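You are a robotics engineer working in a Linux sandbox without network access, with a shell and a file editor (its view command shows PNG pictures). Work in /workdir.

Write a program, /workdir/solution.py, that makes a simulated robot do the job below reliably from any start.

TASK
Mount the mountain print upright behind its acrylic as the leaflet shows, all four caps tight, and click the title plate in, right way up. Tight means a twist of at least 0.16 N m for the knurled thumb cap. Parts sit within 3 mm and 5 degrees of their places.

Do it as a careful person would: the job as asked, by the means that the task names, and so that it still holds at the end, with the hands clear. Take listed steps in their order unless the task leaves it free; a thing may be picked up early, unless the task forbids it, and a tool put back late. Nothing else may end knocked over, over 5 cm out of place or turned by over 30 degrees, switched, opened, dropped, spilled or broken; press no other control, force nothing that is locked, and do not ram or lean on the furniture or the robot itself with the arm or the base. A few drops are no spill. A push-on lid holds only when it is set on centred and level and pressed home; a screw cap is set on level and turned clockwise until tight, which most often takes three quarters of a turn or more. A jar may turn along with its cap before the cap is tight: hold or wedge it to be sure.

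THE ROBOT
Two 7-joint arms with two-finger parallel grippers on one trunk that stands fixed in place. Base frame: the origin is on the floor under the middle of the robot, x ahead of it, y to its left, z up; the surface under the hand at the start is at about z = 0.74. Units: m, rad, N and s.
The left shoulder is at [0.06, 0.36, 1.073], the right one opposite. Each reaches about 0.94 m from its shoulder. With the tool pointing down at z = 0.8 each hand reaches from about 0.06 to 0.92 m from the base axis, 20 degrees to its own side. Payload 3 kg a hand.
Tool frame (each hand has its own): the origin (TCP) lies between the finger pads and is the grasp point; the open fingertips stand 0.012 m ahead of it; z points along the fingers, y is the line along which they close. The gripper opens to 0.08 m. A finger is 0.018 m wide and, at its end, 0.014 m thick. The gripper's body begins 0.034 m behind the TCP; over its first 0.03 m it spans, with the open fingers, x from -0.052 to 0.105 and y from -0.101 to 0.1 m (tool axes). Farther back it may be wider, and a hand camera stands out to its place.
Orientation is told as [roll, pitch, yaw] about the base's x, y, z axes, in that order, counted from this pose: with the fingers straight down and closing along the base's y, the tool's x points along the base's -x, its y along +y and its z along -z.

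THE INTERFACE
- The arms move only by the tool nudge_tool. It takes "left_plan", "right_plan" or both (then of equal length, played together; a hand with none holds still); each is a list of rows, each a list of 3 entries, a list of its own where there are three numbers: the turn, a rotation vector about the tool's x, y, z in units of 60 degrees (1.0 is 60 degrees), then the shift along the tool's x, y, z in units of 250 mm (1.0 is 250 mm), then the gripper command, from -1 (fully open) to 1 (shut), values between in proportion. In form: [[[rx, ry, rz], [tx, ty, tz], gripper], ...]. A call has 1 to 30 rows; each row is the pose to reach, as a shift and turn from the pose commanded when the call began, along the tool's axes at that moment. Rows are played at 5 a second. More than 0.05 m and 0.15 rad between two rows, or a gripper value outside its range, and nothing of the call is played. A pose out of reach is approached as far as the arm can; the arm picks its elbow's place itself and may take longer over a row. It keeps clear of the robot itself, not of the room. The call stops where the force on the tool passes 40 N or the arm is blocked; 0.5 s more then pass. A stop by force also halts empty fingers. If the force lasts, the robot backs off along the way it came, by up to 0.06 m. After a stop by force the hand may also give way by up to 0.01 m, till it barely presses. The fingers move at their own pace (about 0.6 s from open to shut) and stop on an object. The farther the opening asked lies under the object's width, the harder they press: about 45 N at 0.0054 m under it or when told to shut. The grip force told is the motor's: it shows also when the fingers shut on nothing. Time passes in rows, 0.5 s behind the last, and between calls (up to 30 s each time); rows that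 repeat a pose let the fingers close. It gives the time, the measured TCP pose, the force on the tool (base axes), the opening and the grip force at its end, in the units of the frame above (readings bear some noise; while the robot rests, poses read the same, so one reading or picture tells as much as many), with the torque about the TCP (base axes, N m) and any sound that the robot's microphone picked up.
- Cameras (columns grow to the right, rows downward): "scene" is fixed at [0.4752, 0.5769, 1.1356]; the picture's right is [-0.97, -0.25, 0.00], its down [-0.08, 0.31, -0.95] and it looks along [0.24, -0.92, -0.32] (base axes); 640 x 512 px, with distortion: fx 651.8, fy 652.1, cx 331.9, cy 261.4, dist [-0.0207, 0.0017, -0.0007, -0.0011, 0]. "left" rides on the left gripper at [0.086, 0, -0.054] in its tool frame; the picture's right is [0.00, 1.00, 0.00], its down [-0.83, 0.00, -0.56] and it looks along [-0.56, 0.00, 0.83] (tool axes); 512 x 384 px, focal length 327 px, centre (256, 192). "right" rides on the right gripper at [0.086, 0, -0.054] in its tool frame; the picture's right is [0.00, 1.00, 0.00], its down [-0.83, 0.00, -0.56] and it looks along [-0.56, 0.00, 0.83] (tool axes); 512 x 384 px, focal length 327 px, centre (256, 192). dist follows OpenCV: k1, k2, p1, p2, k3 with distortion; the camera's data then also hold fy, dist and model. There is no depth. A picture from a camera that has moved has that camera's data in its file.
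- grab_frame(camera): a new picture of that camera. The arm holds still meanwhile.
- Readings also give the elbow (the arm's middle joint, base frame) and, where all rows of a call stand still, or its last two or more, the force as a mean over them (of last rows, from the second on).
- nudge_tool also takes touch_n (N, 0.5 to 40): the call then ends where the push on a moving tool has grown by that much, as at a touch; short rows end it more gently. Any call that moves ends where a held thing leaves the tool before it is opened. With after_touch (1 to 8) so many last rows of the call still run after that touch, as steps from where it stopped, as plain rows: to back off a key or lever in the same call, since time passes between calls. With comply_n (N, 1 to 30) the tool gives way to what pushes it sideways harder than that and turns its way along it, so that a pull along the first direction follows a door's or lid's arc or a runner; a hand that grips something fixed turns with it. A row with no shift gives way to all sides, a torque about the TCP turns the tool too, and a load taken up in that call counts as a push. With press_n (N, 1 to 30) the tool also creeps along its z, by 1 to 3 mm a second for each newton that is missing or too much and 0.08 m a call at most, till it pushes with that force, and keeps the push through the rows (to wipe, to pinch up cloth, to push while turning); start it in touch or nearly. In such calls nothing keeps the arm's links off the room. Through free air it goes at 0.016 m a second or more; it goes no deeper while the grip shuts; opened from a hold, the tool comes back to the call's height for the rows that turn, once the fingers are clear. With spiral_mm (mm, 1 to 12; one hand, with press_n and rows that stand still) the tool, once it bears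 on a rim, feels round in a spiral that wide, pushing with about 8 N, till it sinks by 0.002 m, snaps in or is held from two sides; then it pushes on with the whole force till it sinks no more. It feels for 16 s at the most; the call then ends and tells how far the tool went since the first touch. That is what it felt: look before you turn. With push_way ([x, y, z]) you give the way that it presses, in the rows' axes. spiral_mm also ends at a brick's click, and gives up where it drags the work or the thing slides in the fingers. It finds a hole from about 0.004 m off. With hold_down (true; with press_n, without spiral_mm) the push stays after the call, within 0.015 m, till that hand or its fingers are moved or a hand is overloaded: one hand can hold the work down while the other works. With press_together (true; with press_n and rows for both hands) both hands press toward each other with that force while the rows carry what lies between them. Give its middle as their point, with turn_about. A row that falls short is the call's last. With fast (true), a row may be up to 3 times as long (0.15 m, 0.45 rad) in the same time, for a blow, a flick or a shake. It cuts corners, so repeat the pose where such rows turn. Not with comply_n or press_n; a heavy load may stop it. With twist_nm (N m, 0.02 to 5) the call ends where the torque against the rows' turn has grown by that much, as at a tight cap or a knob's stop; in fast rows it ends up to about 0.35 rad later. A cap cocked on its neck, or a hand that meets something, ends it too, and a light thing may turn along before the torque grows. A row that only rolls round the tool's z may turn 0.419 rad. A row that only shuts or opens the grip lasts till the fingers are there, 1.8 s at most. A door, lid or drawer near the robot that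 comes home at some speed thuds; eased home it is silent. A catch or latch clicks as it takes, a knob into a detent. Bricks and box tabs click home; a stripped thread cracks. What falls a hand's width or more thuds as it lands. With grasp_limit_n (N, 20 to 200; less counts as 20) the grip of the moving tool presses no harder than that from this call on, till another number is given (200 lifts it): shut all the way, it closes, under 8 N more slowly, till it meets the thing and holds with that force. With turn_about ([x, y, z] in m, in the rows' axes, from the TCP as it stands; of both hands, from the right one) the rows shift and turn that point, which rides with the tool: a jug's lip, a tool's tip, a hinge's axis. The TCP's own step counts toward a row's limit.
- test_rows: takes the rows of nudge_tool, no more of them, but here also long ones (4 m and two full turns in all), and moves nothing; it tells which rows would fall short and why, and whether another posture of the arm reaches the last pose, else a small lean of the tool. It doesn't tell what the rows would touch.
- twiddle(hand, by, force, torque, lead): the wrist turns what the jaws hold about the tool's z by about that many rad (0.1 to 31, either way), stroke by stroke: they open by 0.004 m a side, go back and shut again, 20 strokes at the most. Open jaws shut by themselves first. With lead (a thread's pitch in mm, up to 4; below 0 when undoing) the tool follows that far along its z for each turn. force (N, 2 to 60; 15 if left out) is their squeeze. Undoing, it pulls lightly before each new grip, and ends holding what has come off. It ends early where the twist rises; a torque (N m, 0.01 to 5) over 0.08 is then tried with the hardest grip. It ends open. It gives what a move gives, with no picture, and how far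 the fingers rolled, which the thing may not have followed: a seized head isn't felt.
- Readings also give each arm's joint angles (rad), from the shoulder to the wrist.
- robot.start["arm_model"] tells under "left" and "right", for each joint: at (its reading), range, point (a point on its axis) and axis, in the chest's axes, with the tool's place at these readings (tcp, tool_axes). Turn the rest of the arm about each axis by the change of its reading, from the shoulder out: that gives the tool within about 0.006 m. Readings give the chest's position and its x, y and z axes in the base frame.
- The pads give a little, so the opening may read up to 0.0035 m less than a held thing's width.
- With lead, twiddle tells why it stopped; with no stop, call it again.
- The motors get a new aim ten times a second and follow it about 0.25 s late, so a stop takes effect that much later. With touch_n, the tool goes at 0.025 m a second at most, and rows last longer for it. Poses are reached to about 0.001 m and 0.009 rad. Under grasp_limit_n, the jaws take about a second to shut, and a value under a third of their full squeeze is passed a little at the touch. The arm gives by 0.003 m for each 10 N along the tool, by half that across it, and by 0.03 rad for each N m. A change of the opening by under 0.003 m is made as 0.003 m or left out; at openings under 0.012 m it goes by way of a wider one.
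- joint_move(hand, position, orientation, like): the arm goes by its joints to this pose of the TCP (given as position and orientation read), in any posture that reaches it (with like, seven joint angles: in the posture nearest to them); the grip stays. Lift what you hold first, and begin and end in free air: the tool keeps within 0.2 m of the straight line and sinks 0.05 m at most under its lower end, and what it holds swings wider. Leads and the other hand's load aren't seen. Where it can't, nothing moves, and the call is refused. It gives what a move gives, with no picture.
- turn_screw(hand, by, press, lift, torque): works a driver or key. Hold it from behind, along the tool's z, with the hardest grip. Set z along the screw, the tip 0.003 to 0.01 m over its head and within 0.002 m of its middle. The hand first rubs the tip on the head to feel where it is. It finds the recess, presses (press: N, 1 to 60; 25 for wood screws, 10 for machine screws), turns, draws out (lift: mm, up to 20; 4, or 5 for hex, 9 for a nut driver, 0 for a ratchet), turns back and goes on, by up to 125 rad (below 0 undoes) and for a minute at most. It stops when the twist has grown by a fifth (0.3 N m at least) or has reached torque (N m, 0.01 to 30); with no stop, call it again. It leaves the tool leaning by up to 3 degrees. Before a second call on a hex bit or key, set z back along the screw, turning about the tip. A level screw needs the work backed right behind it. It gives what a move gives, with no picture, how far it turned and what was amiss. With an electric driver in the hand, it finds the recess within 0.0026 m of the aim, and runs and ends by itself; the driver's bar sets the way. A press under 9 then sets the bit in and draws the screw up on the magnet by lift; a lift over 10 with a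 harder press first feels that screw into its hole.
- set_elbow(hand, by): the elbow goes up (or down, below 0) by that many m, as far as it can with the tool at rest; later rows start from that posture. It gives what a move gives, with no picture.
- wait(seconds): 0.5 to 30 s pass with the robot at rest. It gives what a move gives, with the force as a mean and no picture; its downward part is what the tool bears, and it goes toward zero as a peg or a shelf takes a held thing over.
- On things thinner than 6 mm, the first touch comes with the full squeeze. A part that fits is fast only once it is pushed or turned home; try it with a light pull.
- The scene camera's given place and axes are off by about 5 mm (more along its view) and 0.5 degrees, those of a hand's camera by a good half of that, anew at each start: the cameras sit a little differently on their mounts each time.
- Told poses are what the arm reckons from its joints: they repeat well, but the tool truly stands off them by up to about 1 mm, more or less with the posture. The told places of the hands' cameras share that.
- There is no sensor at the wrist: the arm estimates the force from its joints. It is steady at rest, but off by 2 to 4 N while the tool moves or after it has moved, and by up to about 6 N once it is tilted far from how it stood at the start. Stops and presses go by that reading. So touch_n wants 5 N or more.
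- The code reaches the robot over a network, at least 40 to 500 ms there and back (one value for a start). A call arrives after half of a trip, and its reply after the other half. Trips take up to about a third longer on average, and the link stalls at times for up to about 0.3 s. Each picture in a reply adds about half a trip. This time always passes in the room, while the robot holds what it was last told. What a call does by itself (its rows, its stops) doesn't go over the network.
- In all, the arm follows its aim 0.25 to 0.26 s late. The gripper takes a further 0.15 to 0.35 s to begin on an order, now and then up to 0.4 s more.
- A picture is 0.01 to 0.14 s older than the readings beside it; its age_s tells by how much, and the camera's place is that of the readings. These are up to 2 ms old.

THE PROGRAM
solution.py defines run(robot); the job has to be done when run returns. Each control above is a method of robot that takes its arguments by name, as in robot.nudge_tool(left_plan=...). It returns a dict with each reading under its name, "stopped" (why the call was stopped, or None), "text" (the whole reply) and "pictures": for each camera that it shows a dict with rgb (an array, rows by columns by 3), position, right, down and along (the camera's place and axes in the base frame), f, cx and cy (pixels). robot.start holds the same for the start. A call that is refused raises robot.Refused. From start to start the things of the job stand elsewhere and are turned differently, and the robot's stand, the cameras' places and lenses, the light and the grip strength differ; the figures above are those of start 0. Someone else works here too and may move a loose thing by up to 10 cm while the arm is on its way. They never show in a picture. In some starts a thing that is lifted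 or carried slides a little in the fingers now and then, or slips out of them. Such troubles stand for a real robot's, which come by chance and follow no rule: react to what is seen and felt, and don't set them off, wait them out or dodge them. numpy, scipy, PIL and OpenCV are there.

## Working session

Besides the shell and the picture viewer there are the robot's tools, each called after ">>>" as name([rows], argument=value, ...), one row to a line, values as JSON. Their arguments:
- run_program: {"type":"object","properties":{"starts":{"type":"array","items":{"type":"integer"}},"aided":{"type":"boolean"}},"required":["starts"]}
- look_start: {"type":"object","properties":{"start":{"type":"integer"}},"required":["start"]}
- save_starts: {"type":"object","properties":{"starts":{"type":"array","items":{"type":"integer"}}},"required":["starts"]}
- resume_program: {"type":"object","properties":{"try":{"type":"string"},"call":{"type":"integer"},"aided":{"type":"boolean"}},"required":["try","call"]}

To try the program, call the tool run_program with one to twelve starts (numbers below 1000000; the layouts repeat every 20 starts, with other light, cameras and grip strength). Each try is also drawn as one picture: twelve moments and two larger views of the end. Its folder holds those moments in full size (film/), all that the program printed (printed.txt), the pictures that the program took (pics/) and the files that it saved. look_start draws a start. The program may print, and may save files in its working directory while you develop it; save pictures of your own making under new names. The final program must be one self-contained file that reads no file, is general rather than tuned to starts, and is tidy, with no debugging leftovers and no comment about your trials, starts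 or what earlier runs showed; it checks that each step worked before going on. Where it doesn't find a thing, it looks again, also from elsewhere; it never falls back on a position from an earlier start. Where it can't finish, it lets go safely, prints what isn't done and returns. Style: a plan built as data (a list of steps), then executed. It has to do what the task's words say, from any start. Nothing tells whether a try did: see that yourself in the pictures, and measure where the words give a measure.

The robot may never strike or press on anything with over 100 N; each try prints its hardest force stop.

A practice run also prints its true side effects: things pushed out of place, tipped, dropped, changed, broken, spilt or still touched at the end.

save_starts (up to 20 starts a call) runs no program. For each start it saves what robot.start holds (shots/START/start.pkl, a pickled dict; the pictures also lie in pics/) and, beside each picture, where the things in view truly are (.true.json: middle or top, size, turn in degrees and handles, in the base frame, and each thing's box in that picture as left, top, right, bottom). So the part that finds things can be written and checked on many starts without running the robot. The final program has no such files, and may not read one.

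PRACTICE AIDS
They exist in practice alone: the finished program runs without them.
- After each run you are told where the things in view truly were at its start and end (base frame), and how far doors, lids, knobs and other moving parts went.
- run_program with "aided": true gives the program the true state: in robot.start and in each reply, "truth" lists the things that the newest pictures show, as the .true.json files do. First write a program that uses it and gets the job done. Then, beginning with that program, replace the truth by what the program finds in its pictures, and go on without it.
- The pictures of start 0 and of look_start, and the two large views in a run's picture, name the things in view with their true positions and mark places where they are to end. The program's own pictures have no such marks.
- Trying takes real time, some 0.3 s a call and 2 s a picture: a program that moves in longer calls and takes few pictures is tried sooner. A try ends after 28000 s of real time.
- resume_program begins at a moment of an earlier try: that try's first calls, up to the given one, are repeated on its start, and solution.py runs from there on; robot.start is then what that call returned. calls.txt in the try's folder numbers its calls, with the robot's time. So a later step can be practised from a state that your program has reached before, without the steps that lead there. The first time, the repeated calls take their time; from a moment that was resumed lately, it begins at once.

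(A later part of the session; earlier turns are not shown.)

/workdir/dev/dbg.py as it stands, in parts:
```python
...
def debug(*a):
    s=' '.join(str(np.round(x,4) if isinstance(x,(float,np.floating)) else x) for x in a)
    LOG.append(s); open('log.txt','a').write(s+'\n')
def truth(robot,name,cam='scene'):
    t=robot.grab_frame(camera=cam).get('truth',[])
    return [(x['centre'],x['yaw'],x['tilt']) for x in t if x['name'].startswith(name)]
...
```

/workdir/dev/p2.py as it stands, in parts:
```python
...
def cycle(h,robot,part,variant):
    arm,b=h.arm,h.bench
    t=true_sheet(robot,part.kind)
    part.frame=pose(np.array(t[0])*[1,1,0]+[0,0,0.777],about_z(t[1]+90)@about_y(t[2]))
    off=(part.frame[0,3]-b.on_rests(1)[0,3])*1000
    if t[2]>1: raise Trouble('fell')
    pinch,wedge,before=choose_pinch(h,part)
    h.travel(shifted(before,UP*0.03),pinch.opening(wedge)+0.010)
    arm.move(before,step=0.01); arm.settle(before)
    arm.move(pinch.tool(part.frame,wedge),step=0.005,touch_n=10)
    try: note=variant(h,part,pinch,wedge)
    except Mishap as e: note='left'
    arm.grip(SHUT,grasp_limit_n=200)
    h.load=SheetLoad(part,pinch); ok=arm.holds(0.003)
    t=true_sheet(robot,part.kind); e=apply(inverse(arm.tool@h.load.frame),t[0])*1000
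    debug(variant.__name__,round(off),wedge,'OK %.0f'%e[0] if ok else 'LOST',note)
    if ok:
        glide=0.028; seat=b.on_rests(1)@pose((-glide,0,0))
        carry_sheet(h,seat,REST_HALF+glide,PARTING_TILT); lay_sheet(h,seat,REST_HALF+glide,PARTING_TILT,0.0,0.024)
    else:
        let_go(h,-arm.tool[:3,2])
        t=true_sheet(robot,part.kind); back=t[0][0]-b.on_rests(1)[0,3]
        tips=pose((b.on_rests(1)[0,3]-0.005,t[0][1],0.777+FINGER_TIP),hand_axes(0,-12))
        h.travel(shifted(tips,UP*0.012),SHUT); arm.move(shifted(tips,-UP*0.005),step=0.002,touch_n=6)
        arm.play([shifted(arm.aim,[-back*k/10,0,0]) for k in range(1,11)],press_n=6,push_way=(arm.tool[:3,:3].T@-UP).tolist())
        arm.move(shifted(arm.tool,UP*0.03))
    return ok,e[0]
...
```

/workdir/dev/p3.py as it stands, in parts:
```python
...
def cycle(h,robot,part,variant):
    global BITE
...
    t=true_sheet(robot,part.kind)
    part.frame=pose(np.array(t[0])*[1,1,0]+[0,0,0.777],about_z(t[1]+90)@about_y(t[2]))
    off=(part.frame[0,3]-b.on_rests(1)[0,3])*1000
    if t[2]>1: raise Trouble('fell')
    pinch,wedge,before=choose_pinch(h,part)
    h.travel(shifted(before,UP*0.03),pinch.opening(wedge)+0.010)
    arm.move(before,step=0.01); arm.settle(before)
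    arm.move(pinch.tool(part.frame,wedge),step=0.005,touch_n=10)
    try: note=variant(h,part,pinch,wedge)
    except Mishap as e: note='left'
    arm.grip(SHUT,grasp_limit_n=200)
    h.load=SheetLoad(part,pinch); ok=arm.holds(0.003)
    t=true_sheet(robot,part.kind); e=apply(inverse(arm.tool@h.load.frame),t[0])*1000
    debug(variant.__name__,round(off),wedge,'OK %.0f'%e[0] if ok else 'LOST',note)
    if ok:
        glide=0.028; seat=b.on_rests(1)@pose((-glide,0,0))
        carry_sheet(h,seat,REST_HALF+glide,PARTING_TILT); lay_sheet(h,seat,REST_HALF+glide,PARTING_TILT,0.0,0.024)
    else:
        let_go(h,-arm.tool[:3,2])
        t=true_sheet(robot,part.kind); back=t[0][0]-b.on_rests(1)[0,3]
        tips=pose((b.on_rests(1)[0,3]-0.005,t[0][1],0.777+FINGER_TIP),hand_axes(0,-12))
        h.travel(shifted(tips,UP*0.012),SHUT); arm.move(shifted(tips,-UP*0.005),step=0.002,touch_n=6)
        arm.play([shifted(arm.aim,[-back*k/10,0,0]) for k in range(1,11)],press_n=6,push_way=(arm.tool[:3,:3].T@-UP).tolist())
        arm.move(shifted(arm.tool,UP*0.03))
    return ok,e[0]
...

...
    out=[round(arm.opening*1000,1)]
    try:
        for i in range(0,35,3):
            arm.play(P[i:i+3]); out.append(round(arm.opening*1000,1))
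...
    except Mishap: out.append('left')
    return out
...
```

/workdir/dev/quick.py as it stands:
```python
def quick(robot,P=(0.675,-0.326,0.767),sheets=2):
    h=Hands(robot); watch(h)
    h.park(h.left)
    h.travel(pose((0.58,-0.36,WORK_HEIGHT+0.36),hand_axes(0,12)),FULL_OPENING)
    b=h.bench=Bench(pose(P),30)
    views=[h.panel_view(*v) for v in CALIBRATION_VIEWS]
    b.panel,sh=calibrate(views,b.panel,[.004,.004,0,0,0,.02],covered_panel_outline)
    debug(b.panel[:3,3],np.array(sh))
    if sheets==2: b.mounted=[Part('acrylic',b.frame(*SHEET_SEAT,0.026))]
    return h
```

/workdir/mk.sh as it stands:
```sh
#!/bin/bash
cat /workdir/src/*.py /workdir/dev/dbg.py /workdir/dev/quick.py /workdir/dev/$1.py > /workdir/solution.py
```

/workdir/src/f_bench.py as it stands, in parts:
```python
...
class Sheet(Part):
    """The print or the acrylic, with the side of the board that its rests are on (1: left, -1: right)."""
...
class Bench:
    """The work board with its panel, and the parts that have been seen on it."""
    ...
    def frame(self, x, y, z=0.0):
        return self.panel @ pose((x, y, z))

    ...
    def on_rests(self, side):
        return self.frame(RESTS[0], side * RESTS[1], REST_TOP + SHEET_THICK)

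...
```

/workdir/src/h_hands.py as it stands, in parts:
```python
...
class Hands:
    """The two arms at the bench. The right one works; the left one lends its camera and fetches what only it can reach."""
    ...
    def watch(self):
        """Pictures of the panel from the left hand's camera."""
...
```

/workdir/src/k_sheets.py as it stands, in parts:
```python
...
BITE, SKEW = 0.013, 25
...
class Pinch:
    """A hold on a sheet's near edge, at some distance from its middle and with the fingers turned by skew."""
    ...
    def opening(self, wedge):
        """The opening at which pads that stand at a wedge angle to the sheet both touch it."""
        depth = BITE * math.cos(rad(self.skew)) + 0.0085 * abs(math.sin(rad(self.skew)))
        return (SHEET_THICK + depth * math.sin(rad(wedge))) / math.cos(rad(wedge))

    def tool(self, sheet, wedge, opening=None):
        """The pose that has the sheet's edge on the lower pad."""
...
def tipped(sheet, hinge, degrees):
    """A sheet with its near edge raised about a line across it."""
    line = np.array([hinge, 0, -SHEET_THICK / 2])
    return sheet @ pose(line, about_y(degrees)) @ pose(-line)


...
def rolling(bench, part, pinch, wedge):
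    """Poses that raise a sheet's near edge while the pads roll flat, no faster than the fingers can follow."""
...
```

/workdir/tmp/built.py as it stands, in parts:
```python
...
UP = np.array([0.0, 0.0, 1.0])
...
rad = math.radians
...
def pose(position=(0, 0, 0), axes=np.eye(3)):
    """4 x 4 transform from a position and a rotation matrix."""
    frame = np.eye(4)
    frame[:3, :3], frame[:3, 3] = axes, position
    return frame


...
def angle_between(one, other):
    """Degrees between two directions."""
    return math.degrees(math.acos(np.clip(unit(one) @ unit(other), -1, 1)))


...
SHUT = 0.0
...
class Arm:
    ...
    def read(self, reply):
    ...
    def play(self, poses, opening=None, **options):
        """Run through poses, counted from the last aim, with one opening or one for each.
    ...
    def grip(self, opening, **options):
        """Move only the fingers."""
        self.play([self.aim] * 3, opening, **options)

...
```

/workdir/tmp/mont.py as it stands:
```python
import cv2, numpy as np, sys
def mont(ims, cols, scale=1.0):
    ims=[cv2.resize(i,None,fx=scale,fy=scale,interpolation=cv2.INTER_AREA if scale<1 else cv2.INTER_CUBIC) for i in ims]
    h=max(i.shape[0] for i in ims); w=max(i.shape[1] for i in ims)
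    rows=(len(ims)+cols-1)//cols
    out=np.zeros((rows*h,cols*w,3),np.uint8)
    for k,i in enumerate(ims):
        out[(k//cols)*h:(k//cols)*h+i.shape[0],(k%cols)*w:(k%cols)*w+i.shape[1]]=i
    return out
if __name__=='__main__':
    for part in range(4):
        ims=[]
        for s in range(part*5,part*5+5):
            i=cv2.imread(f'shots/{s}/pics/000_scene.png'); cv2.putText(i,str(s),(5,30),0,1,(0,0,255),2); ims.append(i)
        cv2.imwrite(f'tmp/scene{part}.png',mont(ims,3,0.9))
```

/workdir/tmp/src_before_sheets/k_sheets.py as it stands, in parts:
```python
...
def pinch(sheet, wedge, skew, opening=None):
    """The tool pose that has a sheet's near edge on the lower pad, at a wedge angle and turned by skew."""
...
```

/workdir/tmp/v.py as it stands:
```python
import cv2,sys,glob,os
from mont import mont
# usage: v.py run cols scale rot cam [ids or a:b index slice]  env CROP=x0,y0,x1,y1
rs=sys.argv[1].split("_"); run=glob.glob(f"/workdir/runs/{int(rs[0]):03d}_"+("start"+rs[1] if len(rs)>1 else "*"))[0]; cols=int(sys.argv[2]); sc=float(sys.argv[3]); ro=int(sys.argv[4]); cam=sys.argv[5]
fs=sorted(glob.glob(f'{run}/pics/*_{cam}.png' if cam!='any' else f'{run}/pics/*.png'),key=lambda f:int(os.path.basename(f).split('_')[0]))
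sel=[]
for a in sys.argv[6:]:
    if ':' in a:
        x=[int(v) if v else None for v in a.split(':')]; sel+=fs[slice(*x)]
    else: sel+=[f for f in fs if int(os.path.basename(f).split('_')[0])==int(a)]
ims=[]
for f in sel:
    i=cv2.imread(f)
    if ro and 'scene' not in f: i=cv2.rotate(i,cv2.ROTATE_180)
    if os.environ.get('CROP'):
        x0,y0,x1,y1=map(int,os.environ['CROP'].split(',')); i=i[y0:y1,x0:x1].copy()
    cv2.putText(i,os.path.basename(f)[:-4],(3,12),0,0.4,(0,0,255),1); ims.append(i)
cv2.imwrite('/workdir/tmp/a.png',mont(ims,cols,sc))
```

```bash
cd /workdir && python3 - <<'EOF'
s=open('/workdir/dev/p2.py').read()
s=s.replace("    arm,b=h.arm,h.bench\n","    global BITE\n    arm,b=h.arm,h.bench; BITE=getattr(variant,'bite',0.013)\n",1)
s=s[:s.index('N=24')]
s+='''
def steps(arm,P):
    out=[round(arm.opening*1000,1)]
    try:
        for i in range(0,35,3):
            arm.play(P[i:i+3]); out.append(round(arm.opening*1000,1))
        if P[36:]: arm.play(P[36:])
    except Mishap: out.append('left')
    return out
def shallow(h,part,pinch,wedge):
    h.arm.grip(SHUT,grasp_limit_n=20); return steps(h.arm,rolling(h.bench,part,pinch,wedge))
shallow.bite=0.0095
def early(h,part,pinch,wedge):
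    h.arm.grip(SHUT,grasp_limit_n=20); ws=[wedge]
    while ws[-1]>0: ws.append(max(0.0,ws[-1]-0.0006/(pinch.opening(ws[-1])-pinch.opening(ws[-1]-1))))
    hinge=h.bench.on_rests(1)[0,3]+0.042-part.frame[0,3]
    return steps(h.arm,[pinch.tool(tipped(part.frame,hinge,max(min(1.2*k,14),36*(1-w/wedge))),w) for k,w in enumerate(ws)])
N=6; VARIANTS=[chopped,shallow,early]
'''
open('/workdir/dev/p3.py','w').write(s)
EOF
./mk.sh p3
```

```text
(no output)
```

>>> run_program(starts=[20,52,23], aided=true)

```text
start 20: the program ran to its end; ended at 396 s after 227 calls; force stops 0; side effects: none; picture: runs/035_start20/film.png
truly, at the start (base frame, m): spacer barrel middle [0.741, -0.169, 0.759], turned -26.0 degrees; spacer barrel middle [0.663, -0.078, 0.759], turned 93.0 degrees; spacer barrel middle [0.709, 0.099, 0.759], turned -94.0 degrees; spacer barrel middle [0.77, 0.069, 0.759], turned 142.0 degrees; mountain print middle [0.805, -0.037, 0.775], turned -90.0 degrees; acrylic cover middle [0.805, -0.617, 0.775], turned -90.0 degrees; knurled thumb cap middle [0.645, -0.527, 0.755], turned -90.0 degrees; knurled thumb cap middle [0.629, -0.576, 0.755], turned 91.0 degrees; knurled thumb cap middle [0.645, -0.647, 0.755], turned -90.0 degrees; knurled thumb cap middle [0.645, -0.707, 0.755], turned -90.0 degrees; title plate middle [0.604, -0.378, 0.752], turned 1.0 degrees; standoff job board middle [0.755, -0.327, 0.757], turned -90.0 degrees; studded oak panel middle [0.775, -0.327, 0.775], turned -90.0 degrees
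truly, at the end (base frame, m): spacer barrel middle [0.741, -0.169, 0.759], turned -26.0 degrees; spacer barrel middle [0.663, -0.078, 0.759], turned 93.0 degrees; spacer barrel middle [0.709, 0.099, 0.759], turned -94.0 degrees; spacer barrel middle [0.77, 0.069, 0.759], turned 142.0 degrees; mountain print middle [0.803, -0.034, 0.775], turned -87.0 degrees; knurled thumb cap middle [0.645, -0.527, 0.755], turned -90.0 degrees; title plate middle [0.604, -0.377, 0.752], turned 1.0 degrees; studded oak panel middle [0.775, -0.327, 0.775], turned -90.0 degrees; standoff job board middle [0.755, -0.327, 0.757], turned -90.0 degrees; leaflet middle [1.049, -0.297, 0.873], turned -92.0 degrees
chopped 0 1
shallow 0 X
early 2 1
{'STOP': 1, 'DETOUR': 1}

start 52: the program ran to its end; ended at 418 s after 198 calls; force stops 0; side effects: none; picture: runs/035_start52/film.png
truly, at the start (base frame, m): spacer barrel middle [0.713, 0.005, 0.759], turned -63.0 degrees; spacer barrel middle [0.683, -0.181, 0.759], turned 97.0 degrees; spacer barrel middle [0.752, 0.119, 0.748], turned -177.0 degrees; spacer barrel middle [0.634, 0.065, 0.759], turned -162.0 degrees; mountain print middle [0.805, -0.037, 0.775], turned -90.0 degrees; acrylic cover middle [0.805, -0.617, 0.775], turned -90.0 degrees; knurled thumb cap middle [0.639, -0.513, 0.755], turned 161.0 degrees; knurled thumb cap middle [0.645, -0.587, 0.755], turned -90.0 degrees; knurled thumb cap middle [0.639, -0.633, 0.755], turned -60.0 degrees; knurled thumb cap middle [0.645, -0.707, 0.755], turned -90.0 degrees; title plate middle [0.62, -0.327, 0.759], turned -90.0 degrees
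truly, at the end (base frame, m): spacer barrel middle [0.713, 0.005, 0.759], turned -63.0 degrees; spacer barrel middle [0.683, -0.181, 0.759], turned 97.0 degrees; spacer barrel middle [0.752, 0.119, 0.748], turned -177.0 degrees; spacer barrel middle [0.634, 0.065, 0.759], turned -162.0 degrees; mountain print middle [0.808, -0.029, 0.775], turned -85.0 degrees; acrylic cover middle [0.805, -0.617, 0.775], turned -90.0 degrees; knurled thumb cap middle [0.639, -0.513, 0.755], turned 161.0 degrees; knurled thumb cap middle [0.645, -0.587, 0.755], turned -90.0 degrees; knurled thumb cap middle [0.639, -0.633, 0.755], turned -60.0 degrees; knurled thumb cap middle [0.645, -0.707, 0.755], turned -90.0 degrees; title plate middle [0.62, -0.327, 0.759], turned -90.0 degrees; studded oak panel middle [0.775, -0.327, 0.775], turned -90.0 degrees; standoff job board middle [0.755, -0.327, 0.757], turned -90.0 degrees; leaflet middle [1.048, -0.352, 0.873], turned -89.0 degrees
chopped X 3
shallow X X
early X X
{'STOP': 5, 'DETOUR': 1}

start 23: the program ran to its end; ended at 463 s after 231 calls; force stops 0; side effects: none; picture: runs/035_start23/film.png
truly, at the start (base frame, m): spacer barrel middle [0.605, -0.146, 0.759], turned -11.0 degrees; spacer barrel middle [0.799, -0.048, 0.759], turned -57.0 degrees; spacer barrel middle [0.519, -0.216, 0.759], turned 47.0 degrees; spacer barrel middle [0.714, 0.07, 0.759], turned 41.0 degrees; mountain print middle [0.705, -0.037, 0.775], turned -90.0 degrees; acrylic cover middle [0.705, -0.617, 0.775], turned -90.0 degrees; knurled thumb cap middle [0.554, -0.528, 0.755], turned 0.0 degrees; knurled thumb cap middle [0.545, -0.587, 0.755], turned -90.0 degrees; knurled thumb cap middle [0.545, -0.647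, 0.755], turned -90.0 degrees; knurled thumb cap middle [0.545, -0.707, 0.755], turned -90.0 degrees; title plate middle [0.524, -0.454, 0.757], turned 66.0 degrees; studded oak panel middle [0.675, -0.327, 0.775], turned -90.0 degrees
truly, at the end (base frame, m): spacer barrel middle [0.605, -0.146, 0.759], turned -11.0 degrees; spacer barrel middle [0.799, -0.048, 0.759], turned -57.0 degrees; spacer barrel middle [0.519, -0.216, 0.759], turned 47.0 degrees; spacer barrel middle [0.714, 0.07, 0.759], turned 41.0 degrees; mountain print middle [0.707, -0.039, 0.775], turned -88.0 degrees; knurled thumb cap middle [0.554, -0.528, 0.755], turned 0.0 degrees; knurled thumb cap middle [0.545, -0.587, 0.755], turned -90.0 degrees; knurled thumb cap middle [0.545, -0.647, 0.755], turned -90.0 degrees; knurled thumb cap middle [0.545, -0.707, 0.755], turned -90.0 degrees; title plate middle [0.524, -0.454, 0.757], turned 66.0 degrees; studded oak panel middle [0.675, -0.327, 0.775], turned -90.0 degrees; standoff job board middle [0.655, -0.327, 0.757], turned -90.0 degrees; leaflet middle [0.938, -0.314, 0.873], turned -91.0 degrees
chopped 0 0
shallow 2 1
early 1 2
{'DETOUR': 1}
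```

```bash
cd /workdir; for v in chopped shallow early; do for r in runs/035*; do grep -h "^$v" $r/log.txt | tr -d ',[]' | sed "s/^/${r##*start} /"; done; done; grep -h STOP runs/034*/log.txt runs/035*/log.txt | grep -v "left the tool" | cut -c1-260
```

```text
20 chopped -1 62 OK -0 30.9 30.0 28.1 26.5 25.1 23.5 21.9 20.1 18.5 17.0 15.7 14.0 12.3
20 chopped -1 62 OK 1 30.1 30.1 27.8 26.7 24.9 24.0 20.9 19.4 17.9 16.3 15.1 13.4 11.9
23 chopped 0 62 OK -0 32.8 32.0 30.0 28.9 26.5 25.4 23.8 21.8 20.3 17.9 16.4 14.4 12.9
23 chopped -5 62 OK -0 32.4 31.2 29.6 27.7 26.1 25.0 23.4 21.5 19.9 17.9 16.4 14.4 12.9
52 chopped 0 62 LOST 29.5 29.3 26.2 25.3 23.2 22.0 21.0 'left'
52 chopped 3 62 OK 3 29.5 28.0 26.7 25.0 23.8 22.5 20.3 18.2 16.8 15.5 13.8 12.3 10.7
20 shallow 1 60 OK -0 24.4 23.3 21.6 20.4 18.5 16.8 15.4 13.8 12.0 10.3 8.4 6.7 5.0
20 shallow -11 60 LOST 24.2 23.3 21.6 19.9 18.6 6.8 'left'
23 shallow -5 64 OK 2 27.7 26.5 24.6 23.0 21.5 19.9 18.3 16.4 14.8 13.3 11.3 10.1 8.6
23 shallow -27 62 OK 1 26.5 25.4 23.8 22.2 20.3 18.7 16.8 14.8 13.3 11.7 10.1 8.6 7.0
52 shallow 2 62 LOST 23.5 21.0 19.5 16.0 13.2 12.0 8.5 'left'
52 shallow -2 62 LOST 24.0 22.2 19.2 17.3 15.5 14.0 'left'
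20 early -16 62 OK 2 30.7 29.8 28.1 26.2 24.6 23.3 21.1 19.5 17.6 16.1 14.9 13.2 11.7
20 early 1 62 OK 1 29.5 28.7 27.2 25.1 23.4 21.7 20.7 18.5 17.2 15.9 14.3 13.2 11.6
23 early -6 62 OK 1 32.0 31.2 29.3 27.7 25.7 24.6 23.0 20.3 18.7 17.2 15.2 14.0 12.1
23 early -6 62 OK 2 30.0 28.9 27.3 26.1 24.6 22.6 21.1 19.5 17.5 16.4 14.4 13.3 11.7
52 early 4 62 LOST 30.0 28.5 26.0 24.5 23.2 21.0 19.2 'left'
52 early 1 62 LOST 29.0 26.5 24.3 22.5 21.3 19.8 16.8 'left'
STOP 574.6 right stopped in row 2 (right hand): the force on the tool passed its limit at 40 N (the readings are from after the stop); the commande [ 0.799 -0.035  0.791] ['_run_code', '<module>', 'run', 'cycle', 'play']
```

```bash
cd /workdir && sed -n 26,52p runs/035_start52/calls.txt | tr '\n' ';'; grep -m3 STOP runs/035_start52/log.txt | cut -c1-60; cat > dev/p4.py <<'EOF'
def run(robot):
    h=Hands(robot); watch(h); arm=h.arm; arm.asked=0
    b=h.bench=Bench(pose((0.775,-0.327,0.767)),30)
    part=Sheet('print',pose((0.805,-0.037,0.777)),1); b.loose.append(part)
    pinch=Pinch(-0.02,-25); P=rolling(b,part,pinch,62)
    k=min(range(len(P)),key=lambda i:np.abs(P[i][:3,:3]-arm.tool[:3,:3]).sum()); print('row',k,(P[k]-arm.tool)[:3,3]*1000)
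    k=K; arm.aim=P[k]
    for i in range(k+1,k+12):
        try: arm.play([P[i]])
        except Mishap: print('left'); break
        r=robot.grab_frame(camera='right'); t=truth(robot,'mount')[0]
        w=angle_between(arm.tool[:3,1],UP); w=min(w,180-w)
        print(i,'pad %.1f open %.1f grip %.0f'%(w,arm.opening*1000,r['right_grasp_force']),np.array(t[0]),t[1:],arm.force,((arm.tool-arm.aim)[:3,3]*1000).round(1))
K=14
EOF
```

```text
26 53.3 s nudge_tool;27 56.0 s joint_move;28 57.8 s nudge_tool;29 59.6 s nudge_tool;30 61.1 s nudge_tool;31 62.5 s nudge_tool;32 64.1 s nudge_tool;33 66.3 s nudge_tool;34 72.8 s nudge_tool;35 74.4 s nudge_tool;36 76.5 s nudge_tool;37 78.6 s nudge_tool;38 80.8 s nudge_tool;39 82.4 s nudge_tool;40 84.7 s nudge_tool;41 86.8 s nudge_tool;42 88.4 s nudge_tool;43 89.1 s grab_frame;44 91.3 s nudge_tool;45 93.1 s nudge_tool;46 93.6 s grab_frame;47 95.6 s nudge_tool;48 98.0 s joint_move;49 99.8 s nudge_tool;50 102.5 s nudge_tool;51 105.5 s nudge_tool;52 107.3 s nudge_tool;STOP 86.8 right stopped in row 3 (right hand): the held thin
STOP 144.6 right stopped in row 3 (right hand): the held thi
STOP 202.5 right stopped in row 3 (right hand): the held thi
```

```bash
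cd /workdir && ./mk.sh p4
```

```text
(no output)
```

>>> resume_program(try="035_start52", call=39, aided=true)

```text
start 52: the program crashed; ended at 86 s after 3 calls; force stops 0; side effects: standoff print is still touched; picture: runs/036_start52/film.png
truly, at the start (base frame, m): spacer barrel middle [0.713, 0.005, 0.759], turned -63.0 degrees; spacer barrel middle [0.683, -0.181, 0.759], turned 97.0 degrees; spacer barrel middle [0.752, 0.119, 0.748], turned -177.0 degrees; spacer barrel middle [0.634, 0.065, 0.759], turned -162.0 degrees; mountain print middle [0.805, -0.037, 0.775], turned -90.0 degrees; acrylic cover middle [0.805, -0.617, 0.775], turned -90.0 degrees; knurled thumb cap middle [0.639, -0.513, 0.755], turned 161.0 degrees; knurled thumb cap middle [0.645, -0.587, 0.755], turned -90.0 degrees; knurled thumb cap middle [0.639, -0.633, 0.755], turned -60.0 degrees; knurled thumb cap middle [0.645, -0.707, 0.755], turned -90.0 degrees; title plate middle [0.62, -0.327, 0.759], turned -90.0 degrees
truly, at the end (base frame, m): spacer barrel middle [0.713, 0.005, 0.759], turned -63.0 degrees; spacer barrel middle [0.683, -0.181, 0.759], turned 97.0 degrees; spacer barrel middle [0.752, 0.119, 0.748], turned -177.0 degrees; spacer barrel middle [0.634, 0.065, 0.759], turned -162.0 degrees; mountain print middle [0.809, -0.036, 0.779], turned -90.0 degrees; acrylic cover middle [0.805, -0.617, 0.775], turned -90.0 degrees; knurled thumb cap middle [0.639, -0.513, 0.755], turned 161.0 degrees; knurled thumb cap middle [0.645, -0.587, 0.755], turned -90.0 degrees; knurled thumb cap middle [0.639, -0.633, 0.755], turned -60.0 degrees; knurled thumb cap middle [0.645, -0.707, 0.755], turned -90.0 degrees; title plate middle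 [0.62, -0.327, 0.759], turned -90.0 degrees; studded oak panel middle [0.775, -0.327, 0.775], turned -90.0 degrees; standoff job board middle [0.755, -0.327, 0.757], turned -90.0 degrees; leaflet middle [1.048, -0.352, 0.873], turned -89.0 degrees
row 16 [-2.007 -0.823 -1.166]
Traceback (most recent call last):
  File "solution.py", line 2264, in run
    print(i,'pad %.1f open %.1f grip %.0f'%(w,arm.opening*1000,r['right_grasp_force']),np.array(t[0]),t[1:],arm.force,((arm.tool-arm.aim)[:3,3]*1000).round(1))
                                                               ~^^^^^^^^^^^^^^^^^^^^^
KeyError: 'right_grasp_force'
```

```bash
cd /workdir && sed -i "s/ grip %.0f'%(w,arm.opening\*1000,r\['right_grasp_force'\])/'%(w,arm.opening*1000)/" dev/p4.py && ./mk.sh p4
```

```text
(no output)
```

>>> resume_program(try="035_start52", call=39, aided=true)

```text
start 52: the program ran to its end; ended at 117 s after 33 calls; force stops 0; side effects: standoff print is still touched; picture: runs/037_start52/film.png
truly, at the start (base frame, m): spacer barrel middle [0.713, 0.005, 0.759], turned -63.0 degrees; spacer barrel middle [0.683, -0.181, 0.759], turned 97.0 degrees; spacer barrel middle [0.752, 0.119, 0.748], turned -177.0 degrees; spacer barrel middle [0.634, 0.065, 0.759], turned -162.0 degrees; mountain print middle [0.805, -0.037, 0.775], turned -90.0 degrees; acrylic cover middle [0.805, -0.617, 0.775], turned -90.0 degrees; knurled thumb cap middle [0.639, -0.513, 0.755], turned 161.0 degrees; knurled thumb cap middle [0.645, -0.587, 0.755], turned -90.0 degrees; knurled thumb cap middle [0.639, -0.633, 0.755], turned -60.0 degrees; knurled thumb cap middle [0.645, -0.707, 0.755], turned -90.0 degrees; title plate middle [0.62, -0.327, 0.759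], turned -90.0 degrees
truly, at the end (base frame, m): spacer barrel middle [0.713, 0.005, 0.759], turned -63.0 degrees; spacer barrel middle [0.683, -0.181, 0.759], turned 97.0 degrees; spacer barrel middle [0.752, 0.119, 0.748], turned -177.0 degrees; spacer barrel middle [0.634, 0.065, 0.759], turned -162.0 degrees; mountain print middle [0.81, -0.036, 0.782], turned -90.0 degrees; knurled thumb cap middle [0.639, -0.513, 0.755], turned 161.0 degrees; knurled thumb cap middle [0.645, -0.587, 0.755], turned -90.0 degrees; knurled thumb cap middle [0.639, -0.633, 0.755], turned -60.0 degrees; knurled thumb cap middle [0.645, -0.707, 0.755], turned -90.0 degrees; title plate middle [0.62, -0.327, 0.759], turned -90.0 degrees; studded oak panel middle [0.775, -0.327, 0.775], turned -90.0 degrees; standoff job board middle [0.755, -0.327, 0.757], turned -90.0 degrees; leaflet middle [1.048, -0.352, 0.873], turned -89.0 degrees
row 16 [-2.007 -0.823 -1.166]
15 pad 57.7 open 21.5 [ 0.809 -0.036  0.779] (-90.0, 6) [1.7 0.3 4.5] [0.5 0.4 2.3]
16 pad 57.7 open 21.3 [ 0.809 -0.036  0.779] (-90.0, 6) [2.  0.2 4.3] [0.7 0.4 1.8]
17 pad 57.0 open 20.3 [ 0.809 -0.036  0.78 ] (-90.0, 6) [2.2 0.2 5.3] [0.4 0.4 2. ]
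18 pad 57.0 open 19.8 [ 0.809 -0.036  0.78 ] (-90.0, 7) [ 0.9 -0.1  5.4] [0.4 0.9 2.3]
19 pad 56.4 open 18.5 [ 0.81  -0.036  0.78 ] (-90.0, 7) [1.4 0.  5.4] [0.6 0.7 1.8]
20 pad 56.4 open 18.0 [ 0.81  -0.036  0.78 ] (-90.0, 8) [ 2.4 -0.2  3.8] [0.8 1.1 2.4]
21 pad 55.8 open 17.3 [ 0.81  -0.036  0.781] (-90.0, 8) [ 0.9 -0.8  3.9] [0.8 1.1 2.5]
22 pad 55.8 open 17.3 [ 0.81  -0.036  0.781] (-90.0, 9) [ 1.8 -0.5  3.5] [1.1 0.9 2. ]
23 pad 55.2 open 16.3 [ 0.81  -0.036  0.781] (-90.0, 10) [ 2.5 -0.2  4.2] [1.  0.8 2.7]
24 pad 54.8 open 16.0 [ 0.81  -0.036  0.782] (-90.0, 10) [ 3.6 -0.8  3.7] [1.1 0.8 2.1]
25 pad 54.4 open 15.5 [ 0.81  -0.036  0.782] (-90.0, 10) [3.7 0.2 2.7] [1.2 0.9 2.1]
```

```bash
cd /workdir && export PYTHONPATH=$PYTHONPATH:tmp && CROP=120,180,400,384 python3 tmp/v.py 37_52 3 1.6 0 right 1:7
```

```text
(no output)
```

View /workdir/tmp/a.png

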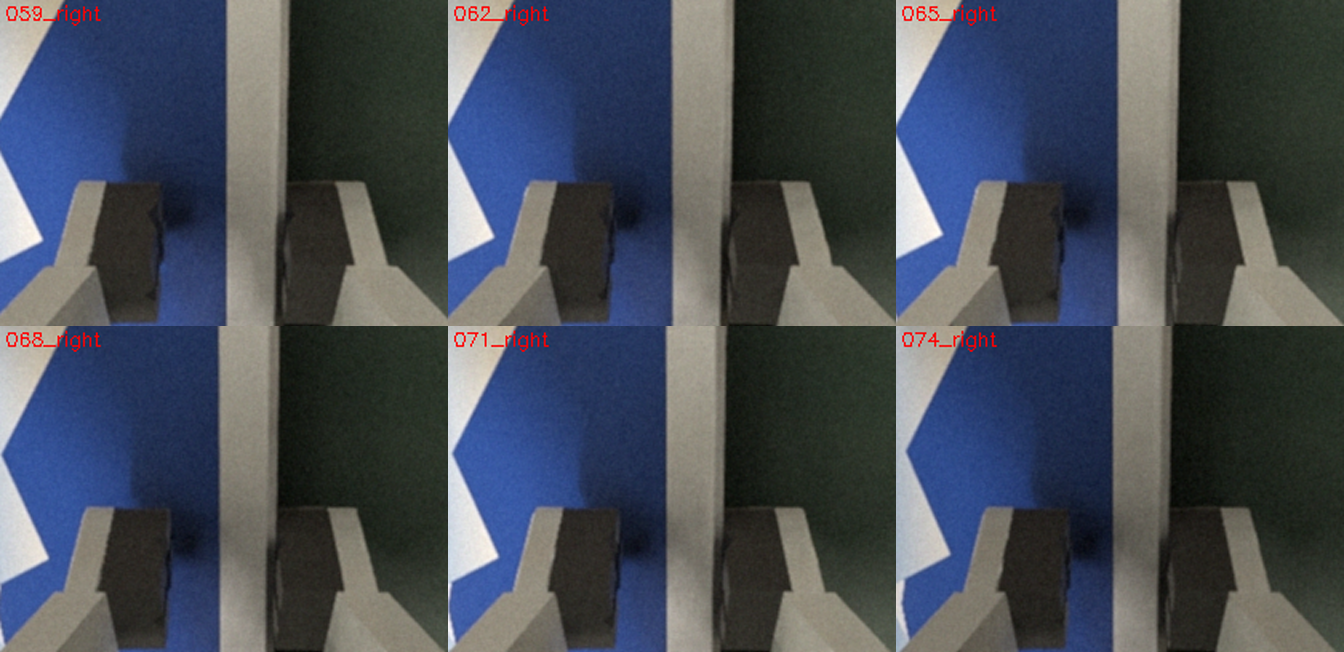

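```bash
cd /workdir && python3 - <<'EOF'
s=open('/workdir/dev/p3.py').read()
s=s[:s.index('def steps(')]
s=s.replace("press_n=6,push_way=(arm.tool[:3,:3].T@-UP).tolist())","press_n=6,push_way=(arm.tool[:3,:3].T@-UP).tolist()); debug('drag',round(back*1000),arm.force)")
s+='''
def roll(h,part,pinch,wedge,rate):
    ws=[wedge]
    while ws[-1]>0: ws.append(max(0.0,ws[-1]-rate(ws[-1])/(pinch.opening(ws[-1])-pinch.opening(ws[-1]-1))))
    hinge=h.bench.on_rests(1)[0,3]+0.042-part.frame[0,3]
    return ws,[pinch.tool(tipped(part.frame,hinge,30*(1-w/wedge)) if 0 else tipped(part.frame,hinge,36*(1-w/wedge)),w) for w in ws]
def slow(h,part,pinch,wedge):
    h.arm.grip(SHUT,grasp_limit_n=20); o=h.arm.opening
    h.arm.play(roll(h,part,pinch,wedge,lambda w:0.0002 if 44<w<56 else 0.0006)[1]); return o
def fast(h,part,pinch,wedge):
    h.arm.grip(SHUT,grasp_limit_n=20); o=h.arm.opening
    h.arm.play(roll(h,part,pinch,wedge,lambda w:0.0013)[1]); return o
def deep(h,part,pinch,wedge):
    h.arm.grip(SHUT,grasp_limit_n=20); o=h.arm.opening
    h.arm.play(roll(h,part,pinch,wedge,lambda w:0.0006)[1]); return o
deep.bite=0.016
def light(h,part,pinch,wedge):
    h.arm.grip(SHUT,grasp_limit_n=20); o=h.arm.opening
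    ws,P=roll(h,part,pinch,wedge,lambda w:0.0006); d=(o-pinch.opening(wedge))*math.cos(rad(wedge))
    h.arm.play(P,[pinch.opening(w)+d/math.cos(rad(w))+0.002 if w>40 else 0 for w in ws]); return o
N=12; VARIANTS=[slow,fast,deep,light]
'''
open('/workdir/dev/p5.py','w').write(s)
EOF
./mk.sh p5
```

```text
(no output)
```

>>> run_program(starts=[52,0,12,32], aided=true)

```text
start 52: the program ran to its end; ended at 766 s after 306 calls; force stops 0; side effects: none; picture: runs/038_start52/film.png
truly, at the start (base frame, m): spacer barrel middle [0.713, 0.005, 0.759], turned -63.0 degrees; spacer barrel middle [0.683, -0.181, 0.759], turned 97.0 degrees; spacer barrel middle [0.752, 0.119, 0.748], turned -177.0 degrees; spacer barrel middle [0.634, 0.065, 0.759], turned -162.0 degrees; mountain print middle [0.805, -0.037, 0.775], turned -90.0 degrees; acrylic cover middle [0.805, -0.617, 0.775], turned -90.0 degrees; knurled thumb cap middle [0.639, -0.513, 0.755], turned 161.0 degrees; knurled thumb cap middle [0.645, -0.587, 0.755], turned -90.0 degrees; knurled thumb cap middle [0.639, -0.633, 0.755], turned -60.0 degrees; knurled thumb cap middle [0.645, -0.707, 0.755], turned -90.0 degrees; title plate middle [0.62, -0.327, 0.759], turned -90.0 degrees
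truly, at the end (base frame, m): spacer barrel middle [0.713, 0.005, 0.759], turned -63.0 degrees; spacer barrel middle [0.683, -0.181, 0.759], turned 97.0 degrees; spacer barrel middle [0.752, 0.119, 0.748], turned -177.0 degrees; spacer barrel middle [0.634, 0.065, 0.759], turned -162.0 degrees; mountain print middle [0.807, -0.029, 0.775], turned -85.0 degrees; acrylic cover middle [0.805, -0.617, 0.775], turned -90.0 degrees; knurled thumb cap middle [0.639, -0.513, 0.755], turned 161.0 degrees; knurled thumb cap middle [0.645, -0.587, 0.755], turned -90.0 degrees; knurled thumb cap middle [0.639, -0.633, 0.755], turned -60.0 degrees; knurled thumb cap middle [0.645, -0.707, 0.755], turned -90.0 degrees; title plate middle [0.62, -0.327, 0.759], turned -90.0 degrees; studded oak panel middle [0.775, -0.327, 0.775], turned -90.0 degrees; standoff job board middle [0.755, -0.327, 0.757], turned -90.0 degrees; leaflet middle [1.048, -0.352, 0.873], turned -89.0 degrees
slow 3 2 X
fast 3 X 1
deep X X X
light X X X
{'STOP': 1, 'DETOUR': 1}

start 0: the program ran to its end; ended at 654 s after 307 calls; force stops 0; side effects: none; picture: runs/038_start0/film.png
truly, at the start (base frame, m): spacer barrel middle [0.741, -0.169, 0.759], turned -26.0 degrees; spacer barrel middle [0.663, -0.078, 0.759], turned 93.0 degrees; spacer barrel middle [0.709, 0.099, 0.759], turned -94.0 degrees; spacer barrel middle [0.77, 0.069, 0.759], turned 142.0 degrees; mountain print middle [0.805, -0.037, 0.775], turned -90.0 degrees; acrylic cover middle [0.805, -0.617, 0.775], turned -90.0 degrees; knurled thumb cap middle [0.645, -0.527, 0.755], turned -90.0 degrees; knurled thumb cap middle [0.629, -0.576, 0.755], turned 91.0 degrees; knurled thumb cap middle [0.645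, -0.647, 0.755], turned -90.0 degrees; knurled thumb cap middle [0.645, -0.707, 0.755], turned -90.0 degrees; title plate middle [0.604, -0.377, 0.752], turned 1.0 degrees
truly, at the end (base frame, m): spacer barrel middle [0.741, -0.169, 0.759], turned -26.0 degrees; spacer barrel middle [0.663, -0.078, 0.759], turned 93.0 degrees; spacer barrel middle [0.709, 0.099, 0.759], turned -94.0 degrees; spacer barrel middle [0.77, 0.069, 0.759], turned 142.0 degrees; mountain print middle [0.806, -0.032, 0.775], turned -88.0 degrees; acrylic cover middle [0.805, -0.617, 0.775], turned -90.0 degrees; knurled thumb cap middle [0.645, -0.527, 0.755], turned -90.0 degrees; knurled thumb cap middle [0.629, -0.576, 0.755], turned 91.0 degrees; knurled thumb cap middle [0.645, -0.647, 0.755], turned -90.0 degrees; knurled thumb cap middle [0.645, -0.707, 0.755], turned -90.0 degrees; title plate middle [0.604, -0.377, 0.752], turned 1.0 degrees; studded oak panel middle [0.775, -0.327, 0.775], turned -90.0 degrees; standoff job board middle [0.755, -0.327, 0.757], turned -90.0 degrees; leaflet middle [1.049, -0.297, 0.873], turned -92.0 degrees
slow 3 3 1
fast X X X
deep X X 5
light X X X
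{'DETOUR': 1}

start 12: the program ran to its end; ended at 708 s after 311 calls; force stops 0; side effects: none; picture: runs/038_start12/film.png
truly, at the start (base frame, m): spacer barrel middle [0.713, 0.005, 0.759], turned -63.0 degrees; spacer barrel middle [0.683, -0.181, 0.759], turned 97.0 degrees; spacer barrel middle [0.752, 0.119, 0.748], turned -177.0 degrees; spacer barrel middle [0.634, 0.065, 0.759], turned -162.0 degrees; mountain print middle [0.805, -0.037, 0.775], turned -90.0 degrees; acrylic cover middle [0.805, -0.617, 0.775], turned -90.0 degrees; knurled thumb cap middle [0.639, -0.513, 0.755], turned 161.0 degrees; knurled thumb cap middle [0.645, -0.587, 0.755], turned -90.0 degrees; knurled thumb cap middle [0.639, -0.633, 0.755], turned -60.0 degrees; knurled thumb cap middle [0.645, -0.707, 0.755], turned -90.0 degrees; title plate middle [0.62, -0.327, 0.759], turned -90.0 degrees
truly, at the end (base frame, m): spacer barrel middle [0.714, 0.005, 0.759], turned -63.0 degrees; spacer barrel middle [0.684, -0.181, 0.759], turned 97.0 degrees; spacer barrel middle [0.752, 0.119, 0.748], turned -177.0 degrees; spacer barrel middle [0.635, 0.066, 0.759], turned -162.0 degrees; mountain print middle [0.804, -0.033, 0.775], turned -85.0 degrees; acrylic cover middle [0.805, -0.617, 0.775], turned -90.0 degrees; knurled thumb cap middle [0.639, -0.512, 0.755], turned 161.0 degrees; knurled thumb cap middle [0.645, -0.586, 0.755], turned -90.0 degrees; knurled thumb cap middle [0.639, -0.632, 0.755], turned -60.0 degrees; knurled thumb cap middle [0.645, -0.706, 0.755], turned -90.0 degrees; title plate middle [0.621, -0.326, 0.759], turned -90.0 degrees; studded oak panel middle [0.776, -0.327, 0.775], turned -90.0 degrees; standoff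 job board middle [0.756, -0.327, 0.757], turned -90.0 degrees; leaflet middle [1.048, -0.352, 0.873], turned -89.0 degrees
slow 2 2 4
fast 4 X 4
deep 4 4 4
light X X X
{'DETOUR': 1}

start 32: the program ran to its end; ended at 660 s after 310 calls; force stops 0; side effects: none; picture: runs/038_start32/film.png
truly, at the start (base frame, m): spacer barrel middle [0.713, 0.005, 0.759], turned -63.0 degrees; spacer barrel middle [0.683, -0.181, 0.759], turned 97.0 degrees; spacer barrel middle [0.752, 0.119, 0.748], turned -177.0 degrees; spacer barrel middle [0.634, 0.065, 0.759], turned -162.0 degrees; mountain print middle [0.805, -0.037, 0.775], turned -90.0 degrees; acrylic cover middle [0.805, -0.617, 0.775], turned -90.0 degrees; knurled thumb cap middle [0.639, -0.513, 0.755], turned 161.0 degrees; knurled thumb cap middle [0.645, -0.587, 0.755], turned -90.0 degrees; knurled thumb cap middle [0.639, -0.633, 0.755], turned -60.0 degrees; knurled thumb cap middle [0.645, -0.707, 0.755], turned -90.0 degrees; title plate middle [0.62, -0.327, 0.759], turned -90.0 degrees; standoff job board middle [0.755, -0.327, 0.757], turned -90.0 degrees; studded oak panel middle [0.775, -0.327, 0.775], turned -90.0 degrees
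truly, at the end (base frame, m): spacer barrel middle [0.713, 0.005, 0.759], turned -63.0 degrees; spacer barrel middle [0.683, -0.181, 0.759], turned 97.0 degrees; spacer barrel middle [0.752, 0.119, 0.748], turned -177.0 degrees; spacer barrel middle [0.634, 0.065, 0.759], turned -162.0 degrees; mountain print middle [0.806, -0.028, 0.775], turned -85.0 degrees; acrylic cover middle [0.805, -0.617, 0.775], turned -90.0 degrees; knurled thumb cap middle [0.639, -0.513, 0.755], turned 161.0 degrees; knurled thumb cap middle [0.645, -0.587, 0.755], turned -90.0 degrees; knurled thumb cap middle [0.639, -0.633, 0.755], turned -60.0 degrees; knurled thumb cap middle [0.645, -0.707, 0.755], turned -90.0 degrees; title plate middle [0.62, -0.327, 0.759], turned -90.0 degrees; studded oak panel middle [0.775, -0.327, 0.775], turned -90.0 degrees; standoff job board middle [0.755, -0.327, 0.757], turned -90.0 degrees; leaflet middle [1.048, -0.353, 0.873], turned -89.0 degrees
slow 0 -1 2
fast X X X
deep 11 X X
light X X X
{'DETOUR': 1}
```

```bash
cd /workdir; for v in slow fast deep light; do for r in runs/038*; do grep -h "^$v" $r/log.txt | cut -d' ' -f2- | tr '\n' '|' | sed "s/^/$v ${r##*start}: /"; echo; done; done; grep -h -E "STOP|drag" runs/038*/log.txt | grep -v "left the tool" | cut -c1-200
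```

```text
slow 0: 1 62 OK 3 0.0264|2 62 OK 3 0.0272|2 62 OK 1 0.0299|
slow 12: 3 62 OK 2 0.03|4 62 OK 2 0.0286|1 62 OK 4 0.0294|
slow 32: 0 62 OK -0 0.0328|1 62 OK -1 0.0322|2 62 OK 2 0.033|
slow 52: 0 62 OK 3 0.0305|3 62 OK 2 0.0297|2 62 LOST left|
fast 0: 2 62 LOST 0.0297|-3 62 LOST 0.0287|-5 62 LOST 0.0304|
fast 12: -10 62 OK 4 0.0286|-4 62 LOST 0.0284|-10 62 OK 4 0.0286|
fast 32: -1 62 LOST 0.0325|0 62 LOST 0.032|-1 62 LOST 0.0325|
fast 52: 9 62 OK 3 0.0295|0 62 LOST 0.0297|2 62 OK 1 0.0295|
deep 0: 3 62 LOST 0.0301|3 62 LOST 0.0327|2 62 OK 5 0.0283|
deep 12: -2 62 OK 4 0.0305|2 62 OK 4 0.0311|-1 62 OK 4 0.0308|
deep 32: 3 70 OK 11 0.0372|1 70 LOST 0.0255|2 70 LOST 0.0434|
deep 52: 2 68 LOST 0.0382|2 68 LOST 0.037|1 68 LOST 0.0395|
light 0: 1 62 LOST 0.0297|2 62 LOST 0.0296|1 62 LOST 0.0276|
light 12: 2 62 LOST 0.0292|1 62 LOST 0.0289|-8 62 LOST 0.0284|
light 32: 1 62 LOST 0.0322|1 62 LOST 0.0315|1 62 LOST 0.033|
light 52: 3 62 LOST 0.03|2 62 LOST 0.0288|2 62 LOST 0.03|
drag 15 [ 0.8 -0.1  6.2]
drag 25 [ 0.8 -1.   4.4]
drag 12 [ 0.8 -0.3  7.2]
drag 11 [0.3 0.4 6.1]
drag 21 [-0.2 -0.7  6.6]
drag 13 [ 0.4 -0.1  5.9]
drag 8 [-0.9 -1.7  7.5]
drag 12 [0.2 0.6 6.5]
drag 13 [2.9 0.3 5.1]
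drag 10 [ 1.9 -0.6  5.9]
drag 13 [2.8 0.5 5.3]
drag 4 [ 2.7 -0.6  6.1]
drag 12 [ 3.1 -0.9  5.9]
drag 10 [ 2.2 -0.7  7.8]
drag 12 [ 3.7 -1.5  5.7]
drag 26 [2.9 0.8 5.9]
drag 9 [4.  0.1 6.1]
drag 11 [ 1.5 -1.6  5.6]
drag 25 [ 2.6 -0.4  6.6]
drag 10 [4.1 0.3 5.6]
drag 24 [ 3.1 -0.3  5.5]
drag 13 [1.9 0.4 5.9]
drag 15 [ 4.  -0.4  5.9]
drag 34 [3.1 1.2 6.5]
drag 12 [ 4.2 -0.2  6.4]
drag 17 [2.2 0.9 6.8]
drag 19 [2.1 0.2 6.4]
drag 12 [ 2.6 -0.1  6.2]
```

```bash
cd /workdir && python3 - <<'EOF'
s=open('/workdir/dev/p5.py').read()
s=s[:s.index('def slow(')]
s+='''
def make(name,limit,rate):
    def v(h,part,pinch,wedge):
        h.arm.grip(SHUT,grasp_limit_n=limit); o=h.arm.opening; f=h.arm.force
        h.arm.play(roll(h,part,pinch,wedge,rate)[1]); return round(o*1000,1),round(f[2])
    v.__name__=name; return v
N=12; VARIANTS=[make('n28',28,lambda w:0.0006),make('s28',28,lambda w:0.0002 if w>42 else 0.0005),make('full',200,lambda w:0.0006),make('s20',20,lambda w:0.00012 if 44<w<56 else 0.0004)]
'''
open('/workdir/dev/p6.py','w').write(s)
EOF
./mk.sh p6
```

```text
(no output)
```

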